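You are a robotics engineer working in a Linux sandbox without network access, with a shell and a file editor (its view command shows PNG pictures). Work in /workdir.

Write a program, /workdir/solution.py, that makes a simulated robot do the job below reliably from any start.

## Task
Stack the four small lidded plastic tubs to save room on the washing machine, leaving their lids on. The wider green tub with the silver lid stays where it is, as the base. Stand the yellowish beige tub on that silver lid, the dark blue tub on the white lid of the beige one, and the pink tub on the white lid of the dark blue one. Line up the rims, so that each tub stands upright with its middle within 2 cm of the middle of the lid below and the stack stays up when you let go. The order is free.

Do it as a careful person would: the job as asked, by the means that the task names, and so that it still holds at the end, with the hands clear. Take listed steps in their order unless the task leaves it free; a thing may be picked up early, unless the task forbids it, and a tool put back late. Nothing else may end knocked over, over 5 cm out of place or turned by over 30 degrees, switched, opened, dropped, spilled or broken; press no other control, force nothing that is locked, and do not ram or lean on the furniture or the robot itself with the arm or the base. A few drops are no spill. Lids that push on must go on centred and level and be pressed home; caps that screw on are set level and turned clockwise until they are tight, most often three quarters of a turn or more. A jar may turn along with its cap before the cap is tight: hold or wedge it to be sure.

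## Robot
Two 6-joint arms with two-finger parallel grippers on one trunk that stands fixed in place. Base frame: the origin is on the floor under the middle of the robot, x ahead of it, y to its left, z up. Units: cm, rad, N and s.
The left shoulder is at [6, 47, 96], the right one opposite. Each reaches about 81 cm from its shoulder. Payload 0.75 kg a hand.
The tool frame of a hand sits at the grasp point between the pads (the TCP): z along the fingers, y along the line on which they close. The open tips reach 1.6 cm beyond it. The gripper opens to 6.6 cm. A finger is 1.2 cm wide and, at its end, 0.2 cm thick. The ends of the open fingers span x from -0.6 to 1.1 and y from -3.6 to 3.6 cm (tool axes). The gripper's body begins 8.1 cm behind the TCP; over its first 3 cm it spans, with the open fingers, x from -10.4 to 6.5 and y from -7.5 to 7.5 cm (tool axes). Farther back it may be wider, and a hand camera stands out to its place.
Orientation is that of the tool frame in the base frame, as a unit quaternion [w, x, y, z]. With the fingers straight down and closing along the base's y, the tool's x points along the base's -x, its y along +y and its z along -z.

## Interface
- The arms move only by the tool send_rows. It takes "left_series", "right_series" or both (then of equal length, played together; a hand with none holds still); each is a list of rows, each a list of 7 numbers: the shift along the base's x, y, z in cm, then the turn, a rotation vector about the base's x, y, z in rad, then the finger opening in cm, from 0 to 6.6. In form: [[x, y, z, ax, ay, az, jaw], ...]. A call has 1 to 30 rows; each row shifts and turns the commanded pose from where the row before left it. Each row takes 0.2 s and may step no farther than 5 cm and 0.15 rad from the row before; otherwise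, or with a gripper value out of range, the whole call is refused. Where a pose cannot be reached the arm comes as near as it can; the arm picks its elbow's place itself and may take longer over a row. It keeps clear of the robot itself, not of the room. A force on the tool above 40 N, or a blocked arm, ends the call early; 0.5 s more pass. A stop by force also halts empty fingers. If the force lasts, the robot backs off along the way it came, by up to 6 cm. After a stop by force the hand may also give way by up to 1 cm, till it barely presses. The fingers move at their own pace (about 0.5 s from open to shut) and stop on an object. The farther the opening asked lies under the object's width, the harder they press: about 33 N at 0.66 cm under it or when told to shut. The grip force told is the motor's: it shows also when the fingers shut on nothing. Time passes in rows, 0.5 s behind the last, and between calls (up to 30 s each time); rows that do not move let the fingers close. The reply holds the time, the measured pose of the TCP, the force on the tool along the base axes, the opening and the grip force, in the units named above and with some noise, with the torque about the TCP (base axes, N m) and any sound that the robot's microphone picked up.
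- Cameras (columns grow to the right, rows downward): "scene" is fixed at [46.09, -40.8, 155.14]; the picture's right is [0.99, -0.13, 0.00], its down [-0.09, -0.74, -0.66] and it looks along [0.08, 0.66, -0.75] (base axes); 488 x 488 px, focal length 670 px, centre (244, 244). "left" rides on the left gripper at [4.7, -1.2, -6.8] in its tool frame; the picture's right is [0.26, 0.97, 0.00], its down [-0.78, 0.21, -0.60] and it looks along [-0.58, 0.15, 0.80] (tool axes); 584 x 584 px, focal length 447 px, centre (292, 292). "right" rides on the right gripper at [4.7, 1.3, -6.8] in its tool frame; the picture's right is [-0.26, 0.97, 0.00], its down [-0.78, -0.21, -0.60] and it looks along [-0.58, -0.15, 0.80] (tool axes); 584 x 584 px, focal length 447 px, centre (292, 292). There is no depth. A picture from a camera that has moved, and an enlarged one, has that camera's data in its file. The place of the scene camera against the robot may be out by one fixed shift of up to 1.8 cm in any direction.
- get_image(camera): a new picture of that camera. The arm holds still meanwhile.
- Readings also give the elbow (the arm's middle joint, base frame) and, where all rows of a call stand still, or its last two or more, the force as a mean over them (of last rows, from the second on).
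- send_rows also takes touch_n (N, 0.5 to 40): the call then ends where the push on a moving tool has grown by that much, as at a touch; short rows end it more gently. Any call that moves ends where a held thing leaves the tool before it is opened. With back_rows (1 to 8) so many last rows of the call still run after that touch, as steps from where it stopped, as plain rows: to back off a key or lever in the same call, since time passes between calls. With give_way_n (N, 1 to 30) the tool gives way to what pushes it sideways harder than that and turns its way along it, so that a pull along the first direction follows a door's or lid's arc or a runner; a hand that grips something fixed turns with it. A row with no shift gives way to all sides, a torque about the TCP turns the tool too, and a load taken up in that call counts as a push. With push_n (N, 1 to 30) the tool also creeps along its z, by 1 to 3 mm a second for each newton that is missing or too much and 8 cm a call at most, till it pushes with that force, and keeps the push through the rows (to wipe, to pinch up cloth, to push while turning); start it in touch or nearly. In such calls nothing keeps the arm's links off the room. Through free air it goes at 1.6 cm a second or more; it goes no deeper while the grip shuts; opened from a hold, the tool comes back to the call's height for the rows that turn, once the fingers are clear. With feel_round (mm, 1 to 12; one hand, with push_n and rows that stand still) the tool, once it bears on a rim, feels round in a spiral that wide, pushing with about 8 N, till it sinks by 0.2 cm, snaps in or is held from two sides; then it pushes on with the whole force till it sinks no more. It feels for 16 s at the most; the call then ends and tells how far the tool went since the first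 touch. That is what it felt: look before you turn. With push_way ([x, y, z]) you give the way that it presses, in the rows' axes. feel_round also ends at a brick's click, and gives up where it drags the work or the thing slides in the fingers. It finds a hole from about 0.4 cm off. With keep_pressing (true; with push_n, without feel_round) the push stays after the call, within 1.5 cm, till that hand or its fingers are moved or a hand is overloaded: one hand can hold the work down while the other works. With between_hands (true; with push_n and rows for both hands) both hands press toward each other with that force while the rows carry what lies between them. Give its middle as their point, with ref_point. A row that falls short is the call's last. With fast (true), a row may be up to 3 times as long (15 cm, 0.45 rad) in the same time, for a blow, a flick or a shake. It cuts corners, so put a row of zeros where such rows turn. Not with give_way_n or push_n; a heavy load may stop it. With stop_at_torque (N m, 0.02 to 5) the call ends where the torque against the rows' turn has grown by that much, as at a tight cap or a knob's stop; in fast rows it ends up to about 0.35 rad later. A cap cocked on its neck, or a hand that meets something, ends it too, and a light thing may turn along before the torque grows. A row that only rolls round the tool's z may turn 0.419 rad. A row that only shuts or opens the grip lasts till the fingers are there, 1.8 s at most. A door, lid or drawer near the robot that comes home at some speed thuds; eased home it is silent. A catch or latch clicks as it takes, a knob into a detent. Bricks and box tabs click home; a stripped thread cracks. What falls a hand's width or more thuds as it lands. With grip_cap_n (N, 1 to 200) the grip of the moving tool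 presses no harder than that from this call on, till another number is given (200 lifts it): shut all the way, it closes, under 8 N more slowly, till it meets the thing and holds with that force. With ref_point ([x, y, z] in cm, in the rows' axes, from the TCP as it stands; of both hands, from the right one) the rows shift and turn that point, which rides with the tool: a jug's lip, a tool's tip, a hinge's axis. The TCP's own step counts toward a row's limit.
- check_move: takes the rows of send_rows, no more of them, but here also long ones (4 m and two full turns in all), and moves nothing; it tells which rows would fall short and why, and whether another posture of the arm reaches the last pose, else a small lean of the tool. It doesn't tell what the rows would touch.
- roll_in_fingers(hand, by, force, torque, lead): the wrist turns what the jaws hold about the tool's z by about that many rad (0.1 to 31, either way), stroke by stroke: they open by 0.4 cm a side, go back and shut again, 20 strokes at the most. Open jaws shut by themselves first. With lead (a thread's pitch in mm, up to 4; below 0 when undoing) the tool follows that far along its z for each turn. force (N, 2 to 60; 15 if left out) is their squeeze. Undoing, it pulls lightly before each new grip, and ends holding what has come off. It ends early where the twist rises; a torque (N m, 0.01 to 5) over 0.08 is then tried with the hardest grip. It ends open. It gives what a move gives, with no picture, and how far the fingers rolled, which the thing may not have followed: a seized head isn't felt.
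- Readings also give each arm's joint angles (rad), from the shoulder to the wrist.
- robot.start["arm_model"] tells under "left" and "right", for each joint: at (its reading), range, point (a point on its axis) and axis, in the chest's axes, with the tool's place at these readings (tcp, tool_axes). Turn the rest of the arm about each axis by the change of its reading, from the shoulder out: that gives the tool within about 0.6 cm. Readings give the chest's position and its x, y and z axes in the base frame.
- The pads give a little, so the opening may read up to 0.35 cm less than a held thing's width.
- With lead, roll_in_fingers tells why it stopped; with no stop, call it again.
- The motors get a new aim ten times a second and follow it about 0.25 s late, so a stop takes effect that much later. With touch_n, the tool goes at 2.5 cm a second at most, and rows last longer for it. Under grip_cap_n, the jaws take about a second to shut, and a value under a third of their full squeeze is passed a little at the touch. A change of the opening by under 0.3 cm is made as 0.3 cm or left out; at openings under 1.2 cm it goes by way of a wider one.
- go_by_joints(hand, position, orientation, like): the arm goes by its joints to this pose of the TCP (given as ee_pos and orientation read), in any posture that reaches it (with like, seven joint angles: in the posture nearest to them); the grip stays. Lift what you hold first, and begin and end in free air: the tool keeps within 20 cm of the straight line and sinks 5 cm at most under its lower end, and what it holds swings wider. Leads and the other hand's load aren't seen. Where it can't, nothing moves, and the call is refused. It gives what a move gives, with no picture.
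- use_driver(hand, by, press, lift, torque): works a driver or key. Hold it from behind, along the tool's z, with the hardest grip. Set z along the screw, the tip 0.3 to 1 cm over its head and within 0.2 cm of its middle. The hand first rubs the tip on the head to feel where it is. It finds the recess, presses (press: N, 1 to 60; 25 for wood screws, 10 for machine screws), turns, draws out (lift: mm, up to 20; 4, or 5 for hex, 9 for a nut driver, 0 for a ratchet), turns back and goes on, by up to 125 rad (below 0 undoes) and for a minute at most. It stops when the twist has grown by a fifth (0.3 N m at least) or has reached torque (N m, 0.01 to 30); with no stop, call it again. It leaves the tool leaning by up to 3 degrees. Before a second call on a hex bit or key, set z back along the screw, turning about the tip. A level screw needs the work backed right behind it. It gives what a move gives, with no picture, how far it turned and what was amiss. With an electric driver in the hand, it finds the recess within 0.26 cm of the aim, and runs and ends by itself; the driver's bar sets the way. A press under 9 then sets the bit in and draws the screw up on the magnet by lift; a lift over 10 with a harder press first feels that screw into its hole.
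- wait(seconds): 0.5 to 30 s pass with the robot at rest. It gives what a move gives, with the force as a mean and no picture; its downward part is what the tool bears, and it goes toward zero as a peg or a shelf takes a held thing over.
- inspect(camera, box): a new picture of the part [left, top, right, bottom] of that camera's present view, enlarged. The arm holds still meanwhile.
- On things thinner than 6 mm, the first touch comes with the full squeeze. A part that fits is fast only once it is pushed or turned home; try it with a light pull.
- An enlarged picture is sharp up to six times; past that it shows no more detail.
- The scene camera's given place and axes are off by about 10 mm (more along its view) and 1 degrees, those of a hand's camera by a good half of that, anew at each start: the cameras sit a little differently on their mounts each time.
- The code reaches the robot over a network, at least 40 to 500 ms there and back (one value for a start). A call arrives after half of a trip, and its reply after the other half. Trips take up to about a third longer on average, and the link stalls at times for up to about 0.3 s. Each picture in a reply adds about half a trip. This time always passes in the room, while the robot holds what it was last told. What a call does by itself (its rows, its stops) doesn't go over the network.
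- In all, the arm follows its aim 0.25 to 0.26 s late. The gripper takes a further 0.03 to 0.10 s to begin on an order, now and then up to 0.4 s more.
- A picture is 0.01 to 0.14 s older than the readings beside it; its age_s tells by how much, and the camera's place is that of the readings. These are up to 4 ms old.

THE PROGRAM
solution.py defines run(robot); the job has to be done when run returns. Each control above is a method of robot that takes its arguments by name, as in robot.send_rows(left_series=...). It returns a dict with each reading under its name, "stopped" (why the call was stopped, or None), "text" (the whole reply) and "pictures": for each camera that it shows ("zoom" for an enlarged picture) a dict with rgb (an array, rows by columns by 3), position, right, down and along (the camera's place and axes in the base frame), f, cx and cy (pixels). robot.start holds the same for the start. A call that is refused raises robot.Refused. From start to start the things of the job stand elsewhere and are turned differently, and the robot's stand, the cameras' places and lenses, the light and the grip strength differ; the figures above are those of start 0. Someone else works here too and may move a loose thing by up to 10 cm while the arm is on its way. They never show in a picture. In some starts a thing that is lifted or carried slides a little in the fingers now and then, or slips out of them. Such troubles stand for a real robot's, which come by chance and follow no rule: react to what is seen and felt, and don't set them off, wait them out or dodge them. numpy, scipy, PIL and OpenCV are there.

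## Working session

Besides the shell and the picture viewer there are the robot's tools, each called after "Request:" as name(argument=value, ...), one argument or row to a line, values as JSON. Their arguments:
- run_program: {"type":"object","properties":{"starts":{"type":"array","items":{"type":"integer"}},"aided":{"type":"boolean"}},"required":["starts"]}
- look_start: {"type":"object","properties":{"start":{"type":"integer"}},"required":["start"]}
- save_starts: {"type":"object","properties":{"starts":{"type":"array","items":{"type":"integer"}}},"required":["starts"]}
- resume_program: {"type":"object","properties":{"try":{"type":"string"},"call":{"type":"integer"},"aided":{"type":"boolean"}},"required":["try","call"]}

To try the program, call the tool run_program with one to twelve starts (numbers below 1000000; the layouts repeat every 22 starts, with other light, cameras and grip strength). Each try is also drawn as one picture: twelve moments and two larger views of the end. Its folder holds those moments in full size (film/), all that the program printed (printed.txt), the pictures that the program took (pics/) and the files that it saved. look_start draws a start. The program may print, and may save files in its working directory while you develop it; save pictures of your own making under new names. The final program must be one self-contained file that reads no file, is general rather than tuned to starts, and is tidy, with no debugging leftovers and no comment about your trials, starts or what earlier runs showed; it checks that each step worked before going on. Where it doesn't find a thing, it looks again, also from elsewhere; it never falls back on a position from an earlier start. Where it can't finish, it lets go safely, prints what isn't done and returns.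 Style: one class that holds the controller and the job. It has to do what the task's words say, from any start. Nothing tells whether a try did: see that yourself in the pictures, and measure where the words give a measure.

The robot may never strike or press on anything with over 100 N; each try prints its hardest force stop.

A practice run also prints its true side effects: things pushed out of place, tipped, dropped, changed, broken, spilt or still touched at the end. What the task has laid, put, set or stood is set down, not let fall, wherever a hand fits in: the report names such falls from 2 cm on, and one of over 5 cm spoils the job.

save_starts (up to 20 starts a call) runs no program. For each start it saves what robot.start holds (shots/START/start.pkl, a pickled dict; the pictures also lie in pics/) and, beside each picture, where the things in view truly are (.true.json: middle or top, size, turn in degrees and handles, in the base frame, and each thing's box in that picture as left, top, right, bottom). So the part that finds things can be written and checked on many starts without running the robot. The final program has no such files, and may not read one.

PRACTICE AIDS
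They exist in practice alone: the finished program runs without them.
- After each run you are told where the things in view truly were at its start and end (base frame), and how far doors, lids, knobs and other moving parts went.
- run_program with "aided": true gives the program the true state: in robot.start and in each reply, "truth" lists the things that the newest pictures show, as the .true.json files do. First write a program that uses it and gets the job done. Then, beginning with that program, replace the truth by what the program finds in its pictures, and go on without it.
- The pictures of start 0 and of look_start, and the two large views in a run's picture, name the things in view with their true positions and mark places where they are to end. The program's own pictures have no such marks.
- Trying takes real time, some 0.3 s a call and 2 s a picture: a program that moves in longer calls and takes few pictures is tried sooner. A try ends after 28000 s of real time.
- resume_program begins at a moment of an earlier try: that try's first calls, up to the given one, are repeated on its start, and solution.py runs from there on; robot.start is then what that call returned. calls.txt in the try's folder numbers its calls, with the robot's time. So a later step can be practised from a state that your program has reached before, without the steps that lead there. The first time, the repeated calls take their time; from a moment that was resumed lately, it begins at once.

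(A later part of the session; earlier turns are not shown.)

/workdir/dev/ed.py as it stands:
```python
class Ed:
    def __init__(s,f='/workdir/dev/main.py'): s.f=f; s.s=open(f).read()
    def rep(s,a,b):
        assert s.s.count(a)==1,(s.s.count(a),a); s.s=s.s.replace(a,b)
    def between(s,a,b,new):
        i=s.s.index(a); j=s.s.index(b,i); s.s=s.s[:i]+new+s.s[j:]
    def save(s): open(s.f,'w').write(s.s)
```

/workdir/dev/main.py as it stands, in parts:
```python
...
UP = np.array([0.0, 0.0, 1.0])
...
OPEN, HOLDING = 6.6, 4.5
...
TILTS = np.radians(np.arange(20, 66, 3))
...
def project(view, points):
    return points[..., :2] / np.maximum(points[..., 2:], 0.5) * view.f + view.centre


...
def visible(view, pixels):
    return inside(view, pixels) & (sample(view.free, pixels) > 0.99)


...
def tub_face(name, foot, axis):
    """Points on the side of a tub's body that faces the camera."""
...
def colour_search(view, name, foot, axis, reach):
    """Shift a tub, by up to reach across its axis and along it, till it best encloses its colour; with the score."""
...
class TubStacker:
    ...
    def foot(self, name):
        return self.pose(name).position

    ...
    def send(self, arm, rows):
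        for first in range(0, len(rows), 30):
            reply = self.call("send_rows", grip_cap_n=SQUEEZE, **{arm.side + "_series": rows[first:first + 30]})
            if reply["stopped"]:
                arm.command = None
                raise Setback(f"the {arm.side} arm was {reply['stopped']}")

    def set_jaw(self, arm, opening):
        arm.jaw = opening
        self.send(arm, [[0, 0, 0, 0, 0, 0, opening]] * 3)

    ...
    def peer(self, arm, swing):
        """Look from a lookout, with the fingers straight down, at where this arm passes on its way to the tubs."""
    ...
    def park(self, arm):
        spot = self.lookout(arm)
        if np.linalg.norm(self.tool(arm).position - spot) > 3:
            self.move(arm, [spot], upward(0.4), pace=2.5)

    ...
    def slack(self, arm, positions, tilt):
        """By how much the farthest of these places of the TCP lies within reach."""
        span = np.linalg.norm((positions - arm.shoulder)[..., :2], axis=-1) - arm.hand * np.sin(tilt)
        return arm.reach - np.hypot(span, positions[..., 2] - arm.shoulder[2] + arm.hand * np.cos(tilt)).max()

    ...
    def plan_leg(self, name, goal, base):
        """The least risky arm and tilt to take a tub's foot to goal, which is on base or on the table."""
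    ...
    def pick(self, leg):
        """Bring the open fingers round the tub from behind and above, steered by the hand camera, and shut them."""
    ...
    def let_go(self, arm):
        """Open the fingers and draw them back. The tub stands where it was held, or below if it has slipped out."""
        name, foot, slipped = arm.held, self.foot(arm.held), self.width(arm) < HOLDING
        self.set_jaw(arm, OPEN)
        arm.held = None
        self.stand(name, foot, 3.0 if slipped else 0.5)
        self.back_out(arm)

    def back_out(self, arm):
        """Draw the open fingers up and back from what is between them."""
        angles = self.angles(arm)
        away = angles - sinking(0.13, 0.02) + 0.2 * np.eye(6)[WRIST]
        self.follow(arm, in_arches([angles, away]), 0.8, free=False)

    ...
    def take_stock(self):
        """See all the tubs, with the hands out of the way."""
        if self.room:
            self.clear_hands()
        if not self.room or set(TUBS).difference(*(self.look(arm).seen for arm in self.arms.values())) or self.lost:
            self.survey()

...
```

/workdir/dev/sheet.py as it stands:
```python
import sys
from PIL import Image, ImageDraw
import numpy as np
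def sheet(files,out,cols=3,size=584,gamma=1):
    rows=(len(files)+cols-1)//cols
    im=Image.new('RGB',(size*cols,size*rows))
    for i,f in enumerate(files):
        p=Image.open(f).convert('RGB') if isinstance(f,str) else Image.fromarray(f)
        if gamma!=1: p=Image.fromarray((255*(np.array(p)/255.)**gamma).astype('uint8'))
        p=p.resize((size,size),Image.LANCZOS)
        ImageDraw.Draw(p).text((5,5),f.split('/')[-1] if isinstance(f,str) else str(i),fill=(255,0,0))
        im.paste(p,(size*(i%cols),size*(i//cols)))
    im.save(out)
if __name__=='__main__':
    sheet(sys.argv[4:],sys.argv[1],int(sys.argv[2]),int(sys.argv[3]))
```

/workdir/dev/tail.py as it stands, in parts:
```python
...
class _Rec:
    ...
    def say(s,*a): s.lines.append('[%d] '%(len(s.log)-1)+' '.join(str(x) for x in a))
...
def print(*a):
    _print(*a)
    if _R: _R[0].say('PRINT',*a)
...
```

```bash
cd /workdir/runs; grep -E 'LOST|REJ' 012_start13/trace.txt | cut -c1-260 | head -40; echo; grep -E -B3 -A6 'not where' 012_start8/trace.txt | cut -c1-300
```

```text
[4] look left beige[49.4, -7.2, 84.7] e[-5.6, -2.7, -0.3]; blue[54.0, 18.4, 84.7] e[-1.0, -3.1, -0.3]; green[53.7, 5.2, 84.7] e[-3.3, -3.3, -0.3] | gr*(0.89 0.98 1.00 d0.81 a2.8) be*(0.94 0.94 0.54 d0.26 a3.8) bl*(0.74 0.98 1.00 d0.77 a1.0) LOST ['pink']
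[33] look right beige[55.5, -4.8, 85.3] e[0.0, -0.6, 0.1] | REJ:be(0.90 0.91 0.72 d3.00 a1.6) be*(0.90 0.91 0.72 d3.00 a1.6) 
[72] look right beige e[0.2, -0.4, -0.1]; green e[0.3, -0.5, -0.1]; pink e[0.1, -0.4, -0.0] | gr(0.96 0.94 0.73 d0.12 a0.9) be(0.91 0.99 1.00 d0.13 a0.7) pi(0.89 0.93 1.00 d0.25 a0.5) LOST ['blue']
[90] look right beige e[0.2, -0.4, -0.1]; green e[0.3, -0.5, -0.1]; pink e[0.1, -0.4, -0.1] | gr(0.96 0.90 0.74 d0.15 a1.3) be(0.92 0.97 1.00 d0.14 a0.7) pi(0.89 0.96 1.00 d0.29 a0.5) LOST ['blue']
[106] look right beige e[0.2, -0.4, -0.1]; green e[0.3, -0.4, -0.1]; pink e[0.2, -0.4, -0.1] | gr(0.96 0.93 0.73 d0.18 a1.4) be(0.92 0.98 1.00 d0.15 a0.6) pi(0.89 0.95 1.00 d0.28 a0.5) LOST ['blue']
[108] look right beige e[0.2, -0.4, -0.1]; green e[0.3, -0.4, -0.1]; pink e[0.2, -0.4, -0.1] | gr(0.96 0.94 0.73 d0.11 a1.3) be(0.91 0.93 1.00 d0.15 a0.7) pi(0.88 0.92 1.00 d0.25 a0.5) LOST ['blue']
[126] look right beige e[0.2, -0.4, -0.1]; green e[0.3, -0.4, -0.2]; pink e[0.2, -0.4, -0.1] | gr(0.96 0.91 0.73 d0.06 a0.8) be(0.91 0.96 1.00 d0.15 a0.6) pi(0.89 0.92 1.00 d0.31 a0.5) LOST ['blue']
[198] look left blue[56.6, 7.9, 98.9] e[0.2, -0.3, -0.3] tilt4 | REJ:bl(0.98 0.91 0.56 d0.79 a6.1) bl*(0.98 0.91 0.56 d0.79 a6.1) 

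[52] look left beige e[-0.6, -0.2, -0.0]; green e[-0.7, -0.1, 0.0] | gr(0.96 0.98 0.57 d0.15 a0.6) be(0.90 0.98 0.66 d0.12 a0.2) 
[53] move left t 90.7 [41.0, 5.7, 98.0] err(rad,lat,z) [-0.1, -0.1, 0.02] lean [0.0, 0.1] q [0.86, 0.23, 1.7, 0.0, 0.46, 0.03] F [1.6, -2.2, 7.3] w 6.59
[54] look left beige e[-0.6, -0.1, 0.0]; green e[-0.7, -0.1, 0.0] | gr(0.96 0.90 0.43 d0.15 a0.6) be(0.97 0.88 1.00 d0.09 a0.6) LOST ['pink']
[54] PRINT Setback: the pink tub is not where it was.
[55] jaw left 6.6 6.59 0.1 F [0.6, -0.3, 6.1]
[56] joint left t 95.3 [37.3, 10.2, 101.6] err [-0.0, -0.09, 0.16] q [0.86, 0.1, 1.69, -0.0, 0.8, 0.04] F [1.2, -4.5, -7.2] w 6.59
[57] move left t 98.8 [32.8, 25.8, 109.0] err(rad,lat,z) [-0.08, -0.08, -0.22] lean [0.2, 0.2] q [0.67, -0.32, 1.86, 0.0, 1.17, 0.08] F [10.1, -9.7, 5.4] w 6.59
[58] look left blue e[-0.7, -0.1, 0.0]; green e[-0.7, -0.1, 0.0]; pink e[-0.7, -0.1, 0.0] | gr(0.92 0.95 0.92 d0.05 a0.6) bl(0.86 0.98 1.00 d0.01 a0.1) pi(0.93 0.97 0.77 d0.22 a0.8) 
[59] look right beige e[-0.6, -0.2, 0.0]; green e[-0.7, -0.1, 0.0]; pink e[-0.7, -0.1, 0.0] | gr(0.95 0.93 0.62 d0.12 a1.2) be(0.87 0.95 0.80 d0.10 a0.5) pi(0.88 0.99 1.00 d0.17 a0.7) 
[59] PLAN beige green : beige -> green left tilt 41.0 risk 1.0 goal [56.3, 7.2, 90.5] cpu 0.1
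```

```bash
cd /workdir/dev; export OMP_NUM_THREADS=1 OPENBLAS_NUM_THREADS=1; cat show.py; cat score.py; python show.py 012_start13 72:bl / 012_start8 54:pi
```

```text
"""show.py run call:name ... : draw expected (green) and fitted (red) outlines"""
from score import *
from sheet import sheet
M=module(); ims=[]
for arg in ' '.join(sys.argv[1:]).split(' / '):
    path,*rest=arg.split(); want=[(int(a.split(':')[0]),a.split(':')[1]) for a in rest]
    def hook(s,view,name,i,L):
        if (i,name[:2]) in want:
            foot,axis=s.in_camera(view,name); fit=M.fit_tub(view,name,foot,axis,(1.5,2.7) if s.tubs[name].holder else (2.5,1.0)); rgb=L[i][2]['pictures'][view.arm.side]['rgb']
            sh,sc=M.colour_search(view,name,foot,axis,(1.5,2.7) if s.tubs[name].holder else (2.5,1.0))
            print(i,name,'score %.2f'%sc,fit and 'edges %.2f seen %.2f merit %.2f'%(fit.edges,fit.seen,fit.merit))
            mid=M.project(view,foot+axis*3); half=int(min(max(5.5*view.f/foot[2],40),292)); x0,y0=(int(np.clip(v-half,0,584-2*half)) for v in mid)
            K=400/(2*half); crop=lambda a: cv2.resize(a[y0:y0+2*half,x0:x0+2*half],(400,400),interpolation=cv2.INTER_CUBIC)
            cm=np.dstack([M.colour_map(view,name)*200]*2+[np.maximum(M.colour_map(view,name)*200,(1-view.free)*120)]).astype(np.uint8)
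            for t in (crop(rgb),crop(cm)):
                for pose,col in (((foot,axis),(0,255,0)),((sh,axis),(255,0,255)),((fit.middle-fit.axis*M.TUBS[name].height/2,fit.axis) if fit else None,(255,0,0))):
                    if pose is not None:
                        for p in M.project(view,M.tub_outline(name,*pose)[0]): cv2.circle(t,tuple(int(v) for v in (p+.5-(x0,y0))*K),1,col,-1)
                cv2.putText(t,'%d %s'%(i,name),(30,20),0,.6,(255,255,0),2); ims.append(t)
    feed(M,'../runs/'+path,max(c for c,_ in want)+1,hook)
sheet(ims,'/workdir/dev/a.png',4,400)
"""score.py [-v] run[:upto] ... : feed logged pictures to the filter and score it against the truth"""
from replay import *
from multiprocessing import Pool
import collections,time,cv2
cv2.setNumThreads(1)
V='-v' in sys.argv
def feed(M,path,upto,hook=None):
    L=pickle.load(open(path+'/log.pkl','rb'))[:upto]; r=M._Rec(Stub(L)); C=collections.Counter(); bad=[]; errs=[]; tilts=[]
    class J(M._Dbg):
        def track(s,view,name):
            if hook: hook(s,view,name,len(r.log)-1,L)
            s._n=len(s._fits); o=super().track(view,name)
            if o is not None:
                t=s.tubs[name]; kind='held' if t.holder is view.arm else 'carried' if t.holder else 'on' if t.support else 'near' if s.in_camera(view,name)[0][2]<17 else 'far'
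                res='miss' if not o else 'ok' if len(s._fits)-s._n==1 and '*' not in s._fits[-1] else 'reloc'
                C[kind,res]+=1
                if res!='ok': bad.append('%d:%s%s%s'%(len(r.log)-1,name[:2],kind[0],('LOST' if name in s.lost else '') if res=='miss' else '*'))
            return o
    j=J(r)
    for i,(n,k,rep) in enumerate(L[1:],1):
        r.note(rep); r.log.append(None)
        if 'refused' in rep: continue
        if n=='get_image':
            a=j.arms[k['camera']]
            if a.held: j.loosen(a.held,[0.1,0.1,0.1,0.015,0.015,0])
            for nm in j.tubs:
                if not j.tubs[nm].holder and np.linalg.norm(j.foot(nm)+3*M.UP-j.tool(a).position)<7: j.loosen(nm,[.15,.15,0,0,0,0])
            v=j.study(a,rep['pictures'][k['camera']])
            if i>20 and 'green' in j.tubs:
                T=r.truth; e=lambda nm:(lambda p:p.position+p.axes[:,2]*M.TUBS[nm].body/2-T[M._N[nm]+' jar']['centre'])(j.pose(nm))
                for nm in v.seen-{'green'}:
                    if M._N[nm]+' jar' in r.fresh:
                        d=np.linalg.norm(e(nm)-e('green')); errs.append(d)
                        if d>0.7: bad.append('E%d:%s%.1f'%(i,nm[:2],d))
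                        if j.tubs[nm].holder: tilts.append(np.degrees(np.arccos(min(j.pose(nm).axes[2,2],1)))-(r.fresh[M._N[nm]+' jar'].get('tilt') or 0))
        else:
            old={s:j.angles(a) for s,a in j.arms.items()}; j.readings.update(rep)
            for s,a in j.arms.items():
                if s+'_series' in k:
                    j.loosen(s+' joints',0.0005+0.004*np.minimum(np.abs(j.angles(a)-old[s]),0.5)); jaw=k[s+'_series'][-1][6]; w=j.width(a)
                    if a.held and w<4.5: nm,f=a.held,j.foot(a.held); a.held=None; j.stand(nm,f,3.0); j.lost.add(nm)
                    elif a.held and jaw>0: nm,f=a.held,j.foot(a.held); a.held=None; j.stand(nm,f,0.5)
                    elif not a.held and jaw==0 and w>4.5: j.hold(a,min(j.tubs,key=lambda nm:np.linalg.norm(j.foot(nm)+3*M.UP-j.tool(a).position)))
    return j,r,C,bad,errs,tilts
def one(arg):
    path,_,upto=arg.partition(':'); M=module(); t=time.time()
    j,r,C,bad,errs,tilts=feed(M,'../runs/'+path,int(upto or 9999))
    open('/tmp/tr_%s.txt'%path,'w').write('\n'.join(r.lines))
    return '%s %.0fs '%(path,time.time()-t)+' '.join('%s %d/%d/%d'%(k,C[k,'ok'],C[k,'reloc'],C[k,'miss']) for k in('far','near','on','held','carried'))+' | err med %.2f p95 %.2f tilt rms %.1f'%(np.median(errs),np.percentile(errs,95),np.sqrt(np.mean(np.square(tilts or [0]))))+('\n     '+' '.join(bad[:45]) if V else '')
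if __name__=='__main__':
    with Pool(2) as p:
        for o in p.imap(one,[a for a in sys.argv[1:] if a!='-v']): print(o,flush=True)
72 blue score 0.21 None
54 pink score 0.39 None
```

View /workdir/dev/a.png

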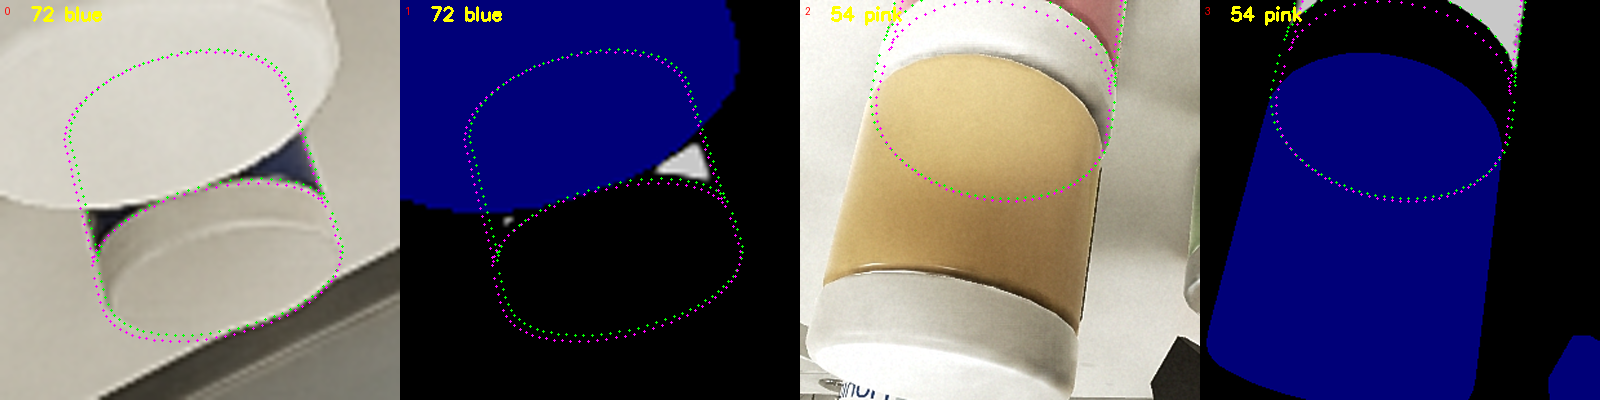

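```bash
cd /workdir/dev; export OMP_NUM_THREADS=1 OPENBLAS_NUM_THREADS=1; python score.py -v 010_start6 | cut -c1-900
```

```text
010_start6 126s far 636/0/19 near 69/0/0 on 135/0/0 held 137/2/57 carried 51/0/41 | err med 0.14 p95 0.22 tilt rms 1.4
     35:beh* 37:behLOST 39:behLOST 41:behLOST 43:behLOST 45:behLOST 47:behLOST 50:behLOST 53:behLOST 56:behLOST 414:blfLOST 418:blfLOST 420:blfLOST 459:blh 473:blh 476:blh 479:blh 489:blfLOST 491:blfLOST 532:blfLOST 534:blfLOST 593:blh 594:blcLOST 597:blc 599:blh 600:blcLOST 609:blfLOST 611:blfLOST 627:blfLOST 631:grf 651:blf 705:blfLOST 708:blfLOST 711:blfLOST 718:blfLOST 720:blfLOST 742:blfLOST 754:blcLOST 761:blcLOST 772:blh* E772:bl2.6 775:blhLOST 777:blhLOST 780:blhLOST 781:blcLOST
```

```bash
cd /workdir/dev; export OMP_NUM_THREADS=1 OPENBLAS_NUM_THREADS=1; python show.py 010_start6 414:bl 459:bl 594:bl 593:bl
```

```text
414 blue score 0.37 None
459 blue score 0.69 None
593 blue score 0.67 None
594 blue score 0.35 None
```

View /workdir/dev/a.png

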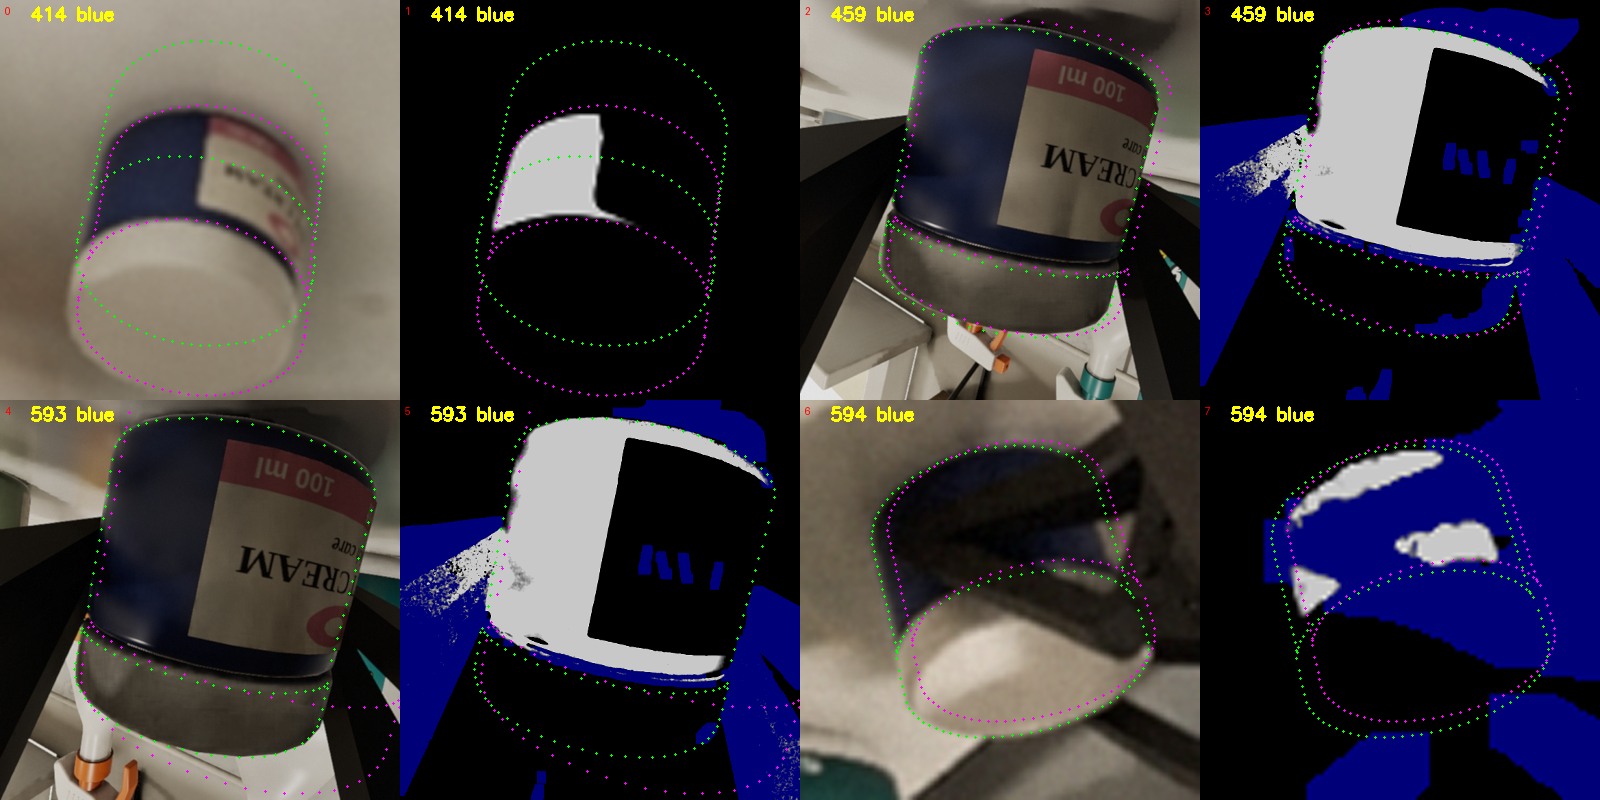

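```bash
cd /workdir/dev; cp main.py main_v3.py; cat > spin.py <<'EOF'

# ================= experiment: twist the tubs so that their labels face the robot =================
class _Spin(_Dbg):
    spinning=True
    def study(s,arm,picture):
        v=super().study(arm,picture)
        if s.spinning and s.room: s.lost.clear()
        return v
    def yaw(s,arm,a):
        n=int(abs(a)/0.1)+1
        s.send(arm,[[0,0,0,0,0,a/n,arm.jaw]]*n+[[0]*6+[arm.jaw]])
    def run(s):
        s.take_stock()
        rng=np.random.default_rng(int(abs(s.robot.start['left_ee_pos'][0]*100)))
        for name in ('pink','blue','beige'):
            leg=s.plan_leg(name,s.foot(name),None); arm=leg.arm
            grip=s.foot(name)+3.1*UP
            leg.tilt=next(t for t in TILTS if s.slack(arm,grip,t)>7)
            total=np.radians(rng.choice([130,160,180,200,230])); n=3; a=total/n
            s.robot.say('SPIN',name,arm.side,np.degrees(leg.tilt),np.degrees(total))
            try:
                s.pick(leg); s.set_jaw(arm,OPEN); s.yaw(arm,-a/2)
                for k in range(n):
                    s.set_jaw(arm,0.0); s.yaw(arm,a); s.set_jaw(arm,OPEN); s.yaw(arm,-a if k<n-1 else -a/2)
                s.let_go(arm); s.park(arm)
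            except Setback as e:
                print('spin',e); s.set_jaw(arm,OPEN); arm.held=None; s.back_out(arm); s.park(arm)
        s.spinning=False; s.robot.say('SPUN')
        for arm in s.arms.values():
            for swing in (-0.8,-0.5,-0.15,0.25,0.55): s.peer(arm,swing)
            s.park(arm)
        super().run()
_Dbg=_Spin
EOF
python - <<'EOF'
from ed import Ed
e=Ed()
e.rep("""        if colour_search(view, name, foot, axis, (0.6, 0.6))[1] < 0.4:
            self.lost.add(name)""","""        in_sight = visible(view, project(view, tub_face(name, foot, axis))).mean() > 0.7
        if in_sight and colour_search(view, name, foot, axis, (0.6, 0.6))[1] < 0.1:
            self.lost.add(name)""")
e.rep("if score > 0.4 else []","if score > 0.1 else []")
e.rep("fit.score < 0.6 or","fit.score < 0.3 or")
e.rep("MOST_ROUNDS = 20","MOST_ROUNDS = 8")
e.save()
EOF
cat main.py tail.py spin.py > ../solution.py; sed -i 's/MOST_ROUNDS = 8/MOST_ROUNDS = 20/' main.py; python -c "import ast;ast.parse(open('../solution.py').read())"
```

```text
(no output)
```

Request:
run_program(
  starts=[14,36,24,38],
  aided=true,
)

```text
start 14: the program ran to its end; ended at 481 s after 266 calls; force stops 0; side effects: none; picture: runs/013_start14/film.png
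truly, at the start (base frame, cm): body butter jar middle [50.1, -10.0, 87.5], turned 90.0 degrees; clay mask lid middle [52.1, 3.0, 89.8], turned 90.0 degrees; night cream jar middle [50.1, 16.0, 87.0], turned 90.0 degrees; body butter lid middle [50.1, -10.0, 90.8], turned 90.0 degrees; sugar scrub jar middle [40.1, -2.0, 87.0], turned 90.0 degrees; night cream lid middle [50.1, 16.0, 89.8], turned 90.0 degrees; sugar scrub lid middle [40.1, -2.0, 89.8], turned 90.0 degrees; clay mask jar middle [52.1, 3.0, 87.0], turned 90.0 degrees; washing machine soap drawer middle [45.3, 13.6, 77.0], slid to 0.0 (shut 0.0, open 20.0); tumble dryer start button middle [35.0, 32.5, 76.0], slid to -0.0 (shut 0.0, open 0.2); washing machine program dial middle [36.2, -4.5, 77.6], turned to -0.0 degrees (shut 0.0, open 315.0); tap spout middle [76.5, -70.0, 113.0], turned to 0.0 degrees (shut 0.0, open 60.0); dosing cup middle [39.7, -23.0, 88.5], turned 90.0 degrees
truly, at the end (base frame, cm): body butter jar middle [51.7, 2.7, 93.0], turned -36.0 degrees; clay mask lid middle [52.1, 3.1, 89.8], turned 90.0 degrees; night cream jar middle [51.6, 2.7, 99.0], turned -98.0 degrees; body butter lid middle [51.7, 2.7, 96.3], turned -36.0 degrees; sugar scrub jar middle [51.4, 2.7, 104.4], turned -78.0 degrees; night cream lid middle [51.6, 2.7, 101.7], turned -98.0 degrees; dosing cup middle [39.7, -23.0, 88.5], turned 90.0 degrees; sugar scrub lid middle [51.4, 2.7, 107.2], turned -78.0 degrees; washing machine power button middle [37.0, -20.0, 76.0], slid to -0.0 (shut 0.0, open 0.2); jug of liquid wash middle [59.7, -23.0, 91.5], turned -90.0 degrees; washing machine program dial middle [36.2, -4.5, 77.6], turned to -0.0 degrees (shut 0.0, open 315.0); washing machine soap drawer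 middle [45.3, 13.6, 77.0], slid to 0.0 (shut 0.0, open 20.0); clay mask jar middle [52.1, 3.1, 87.0], turned 90.0 degrees
truly, parts that move: washing machine soap drawer slides from 0 (shut) to 200 (open) mm: 0 at the start, 0 to 0 on the way, 0 at the end; tumble dryer start button slides from 0 (shut) to 2 (open) mm: -0 at the start, -0 to -0 on the way, -0 at the end; washing machine program dial turns from 0 (shut) to 315 (open) degrees: -0 at the start, -0 to -0 on the way, -0 at the end; tap spout turns from 0 (shut) to 60 (open) degrees: 0 at the start, 0 to 0 on the way, 0 at the end; tumble dryer power button slides from 0 (shut) to 2 (open) mm: -0 at the start, -0 to -0 on the way, -0 at the end; washing machine power button slides from 0 (shut) to 2 (open) mm: -0 at the start, -0 to -0 on the way, -0 at the end; washing machine start button slides from 0 (shut) to 2 (open) mm: -0 at the start, -0 to -0 on the way, -0 at the end; washing machine door turns from 0 (shut) to 130 (open) degrees: 0 at the start, 0 to 0 on the way, 0 at the end
The tubs are stacked, 0.5, 0.2, 0.2 cm off the middles of the lids below.

start 36: the program ran to its end; ended at 507 s after 310 calls; force stops 0; side effects: none; picture: runs/013_start36/film.png
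truly, at the start (base frame, cm): body butter jar middle [50.1, -10.0, 87.5], turned 90.0 degrees; clay mask lid middle [52.1, 3.0, 89.8], turned 90.0 degrees; night cream jar middle [50.1, 16.0, 87.0], turned 90.0 degrees; body butter lid middle [50.1, -10.0, 90.8], turned 90.0 degrees; sugar scrub jar middle [40.1, -2.0, 87.0], turned 90.0 degrees; night cream lid middle [50.1, 16.0, 89.8], turned 90.0 degrees; sugar scrub lid middle [40.1, -2.0, 89.8], turned 90.0 degrees; clay mask jar middle [52.1, 3.0, 87.0], turned 90.0 degrees; washing machine soap drawer middle [45.3, 13.6, 77.0], slid to 0.0 (shut 0.0, open 20.0); tumble dryer start button middle [35.0, 32.5, 76.0], slid to -0.0 (shut 0.0, open 0.2); washing machine program dial middle [36.2, -4.5, 77.6], turned to -0.0 degrees (shut 0.0, open 315.0); tumble dryer power button middle [35.0, 43.0, 76.0], slid to -0.0 (shut 0.0, open 0.2)
truly, at the end (base frame, cm): body butter jar middle [52.0, 3.3, 93.0], turned -36.0 degrees; clay mask lid middle [52.1, 3.0, 89.8], turned 90.0 degrees; night cream jar middle [51.7, 3.4, 99.0], turned -43.0 degrees; body butter lid middle [52.0, 3.3, 96.3], turned -36.0 degrees; sugar scrub jar middle [51.9, 3.6, 104.4], turned -99.0 degrees; night cream lid middle [51.7, 3.4, 101.7], turned -43.0 degrees; dosing cup middle [39.7, -23.0, 88.5], turned 90.0 degrees; sugar scrub lid middle [51.9, 3.6, 107.2], turned -99.0 degrees; washing machine power button middle [37.0, -20.0, 76.0], slid to -0.0 (shut 0.0, open 0.2); jug of liquid wash middle [59.7, -23.0, 91.5], turned -90.0 degrees; washing machine program dial middle [36.2, -4.5, 77.6], turned to -0.0 degrees (shut 0.0, open 315.0); washing machine soap drawer middle [45.3, 13.6, 77.0], slid to 0.0 (shut 0.0, open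 20.0); clay mask jar middle [52.1, 3.0, 87.0], turned 90.0 degrees
truly, parts that move: washing machine soap drawer slides from 0 (shut) to 200 (open) mm: 0 at the start, 0 to 0 on the way, 0 at the end; tumble dryer start button slides from 0 (shut) to 2 (open) mm: -0 at the start, -0 to -0 on the way, -0 at the end; washing machine program dial turns from 0 (shut) to 315 (open) degrees: -0 at the start, -0 to -0 on the way, -0 at the end; tumble dryer power button slides from 0 (shut) to 2 (open) mm: -0 at the start, -0 to -0 on the way, -0 at the end; tumble dryer program dial turns from 0 (shut) to 315 (open) degrees: -0 at the start, -0 to -0 on the way, -0 at the end; tap spout turns from 0 (shut) to 60 (open) degrees: 0 at the start, 0 to 0 on the way, 0 at the end; washing machine power button slides from 0 (shut) to 2 (open) mm: -0 at the start, -0 to -0 on the way, -0 at the end; washing machine start button slides from 0 (shut) to 2 (open) mm: -0 at the start, -0 to -0 on the way, -0 at the end
Setback: the blue tub has slid in the fingers.
The tubs are stacked, 0.3, 0.4, 0.3 cm off the middles of the lids below.

start 24: the program ran to its end; ended at 615 s after 315 calls; force stops 0; side effects: none; picture: runs/013_start24/film.png
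truly, at the start (base frame, cm): body butter jar middle [50.8, -5.0, 87.5], turned 90.0 degrees; clay mask lid middle [52.8, 8.0, 89.8], turned 90.0 degrees; night cream jar middle [50.8, 21.0, 87.0], turned 90.0 degrees; body butter lid middle [50.8, -5.0, 90.8], turned 90.0 degrees; sugar scrub jar middle [40.8, 3.0, 87.0], turned 90.0 degrees; night cream lid middle [50.8, 21.0, 89.8], turned 90.0 degrees; sugar scrub lid middle [40.8, 3.0, 89.8], turned 90.0 degrees; clay mask jar middle [52.8, 8.0, 87.0], turned 90.0 degrees; washing machine soap drawer middle [45.3, 18.6, 77.0], slid to 0.0 (shut 0.0, open 20.0); tumble dryer power button middle [35.0, 48.0, 76.0], slid to -0.0 (shut 0.0, open 0.2); washing machine program dial middle [36.2, 0.5, 77.6], turned to -0.0 degrees (shut 0.0, open 315.0); glass cleaner spray trigger middle [80.6, 25.7, 107.5], turned to -0.0 degrees (shut 0.0, open 20.0); glass cleaner spray middle [80.6, 22.0, 98.5], turned -90.0 degrees; limescale remover spray trigger middle [80.6, 9.7, 107.5], turned to -0.0 degrees (shut 0.0, open 20.0)
truly, at the end (base frame, cm): body butter jar middle [52.7, 8.1, 93.0], turned 98.0 degrees; clay mask lid middle [52.8, 8.0, 89.8], turned 90.0 degrees; night cream jar middle [52.7, 8.5, 99.0], turned -161.0 degrees; body butter lid middle [52.7, 8.1, 96.3], turned 98.0 degrees; sugar scrub jar middle [52.6, 8.5, 104.4], turned -119.0 degrees; night cream lid middle [52.7, 8.5, 101.7], turned -161.0 degrees; dosing cup middle [40.4, -18.0, 88.5], turned 90.0 degrees; sugar scrub lid middle [52.6, 8.5, 107.2], turned -119.0 degrees; jug of liquid wash middle [60.4, -18.0, 91.5], turned -90.0 degrees; washing machine power button middle [37.0, -15.0, 76.0], slid to -0.0 (shut 0.0, open 0.2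); washing machine program dial middle [36.2, 0.5, 77.6], turned to -0.0 degrees (shut 0.0, open 315.0); washing machine soap drawer middle [45.3, 18.6, 77.0], slid to 0.0 (shut 0.0, open 20.0); clay mask jar middle [52.8, 8.0, 87.0], turned 90.0 degrees
truly, parts that move: washing machine soap drawer slides from 0 (shut) to 200 (open) mm: 0 at the start, 0 to 0 on the way, 0 at the end; tumble dryer power button slides from 0 (shut) to 2 (open) mm: -0 at the start, -0 to -0 on the way, -0 at the end; washing machine program dial turns from 0 (shut) to 315 (open) degrees: -0 at the start, -0 to -0 on the way, -0 at the end; glass cleaner spray trigger turns from 0 (shut) to 20 (open) degrees: -0 at the start, -0 to -0 on the way, -0 at the end; limescale remover spray trigger turns from 0 (shut) to 20 (open) degrees: -0 at the start, -0 to -0 on the way, -0 at the end; tumble dryer program dial turns from 0 (shut) to 315 (open) degrees: -0 at the start, -0 to -0 on the way, -0 at the end; tumble dryer start button slides from 0 (shut) to 2 (open) mm: -0 at the start, -0 to -0 on the way, -0 at the end; washing machine power button slides from 0 (shut) to 2 (open) mm: -0 at the start, -0 to -0 on the way, -0 at the end
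spin the blue tub is not where it was
Setback: the pink tub has slid in the fingers.
Setback: the blue tub has slid in the fingers.
Setback: the blue tub or its place is lost from sight.
Setback: the left arm is held up on its way.

start 38: the program ran to its end; ended at 524 s after 278 calls; force stops 0; side effects: none; picture: runs/013_start38/film.png
truly, at the start (base frame, cm): body butter jar middle [50.9, -5.0, 87.5], turned 90.0 degrees; clay mask lid middle [52.9, 8.0, 89.8], turned 90.0 degrees; night cream jar middle [50.9, 21.0, 87.0], turned 90.0 degrees; body butter lid middle [50.9, -5.0, 90.8], turned 90.0 degrees; sugar scrub jar middle [40.9, 3.0, 87.0], turned 90.0 degrees; night cream lid middle [50.9, 21.0, 89.8], turned 90.0 degrees; sugar scrub lid middle [40.9, 3.0, 89.8], turned 90.0 degrees; clay mask jar middle [52.9, 8.0, 87.0], turned 90.0 degrees; washing machine soap drawer middle [45.3, 18.6, 77.0], slid to 0.0 (shut 0.0, open 20.0); washing machine program dial middle [36.2, 0.5, 77.6], turned to -0.0 degrees (shut 0.0, open 315.0); tumble dryer start button middle [35.0, 37.5, 76.0], slid to -0.0 (shut 0.0, open 0.2); dosing cup middle [40.5, -18.0, 88.5], turned 90.0 degrees
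truly, at the end (base frame, cm): body butter jar middle [53.0, 7.9, 93.0], turned -66.0 degrees; clay mask lid middle [52.9, 8.0, 89.8], turned 90.0 degrees; night cream jar middle [53.0, 8.0, 99.0], turned -151.0 degrees; body butter lid middle [53.0, 7.9, 96.3], turned -66.0 degrees; sugar scrub jar middle [52.8, 8.1, 104.4], turned -104.0 degrees; night cream lid middle [53.0, 8.0, 101.7], turned -151.0 degrees; dosing cup middle [40.5, -18.0, 88.5], turned 90.0 degrees; sugar scrub lid middle [52.8, 8.1, 107.2], turned -104.0 degrees; jug of liquid wash middle [60.5, -18.0, 91.5], turned -90.0 degrees; washing machine power button middle [37.0, -15.0, 76.0], slid to -0.0 (shut 0.0, open 0.2); washing machine program dial middle [36.2, 0.5, 77.6], turned to -0.0 degrees (shut 0.0, open 315.0); clay mask jar middle [52.9, 8.0, 87.0], turned 90.0 degrees; washing machine soap drawer middle [45.3, 18.6, 77.0], slid to 0.0 (shut 0.0, open 20.0)
truly, parts that move: washing machine soap drawer slides from 0 (shut) to 200 (open) mm: 0 at the start, 0 to 0 on the way, 0 at the end; washing machine program dial turns from 0 (shut) to 315 (open) degrees: -0 at the start, -0 to -0 on the way, -0 at the end; tumble dryer start button slides from 0 (shut) to 2 (open) mm: -0 at the start, -0 to -0 on the way, -0 at the end; tumble dryer program dial turns from 0 (shut) to 315 (open) degrees: -0 at the start, -0 to -0 on the way, -0 at the end; tumble dryer power button slides from 0 (shut) to 2 (open) mm: -0 at the start, -0 to -0 on the way, -0 at the end; tap spout turns from 0 (shut) to 60 (open) degrees: 0 at the start, 0 to 0 on the way, 0 at the end; washing machine power button slides from 0 (shut) to 2 (open) mm: -0 at the start, -0 to -0 on the way, -0 at the end; washing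 machine start button slides from 0 (shut) to 2 (open) mm: -0 at the start, -0 to -0 on the way, -0 at the end
Setback: the left arm was stopped in row 5 (left hand): the held thing left the tool; the commanded pose is now the measured one.
The tubs are stacked, 0.1, 0.1, 0.2 cm off the middles of the lids below.
```

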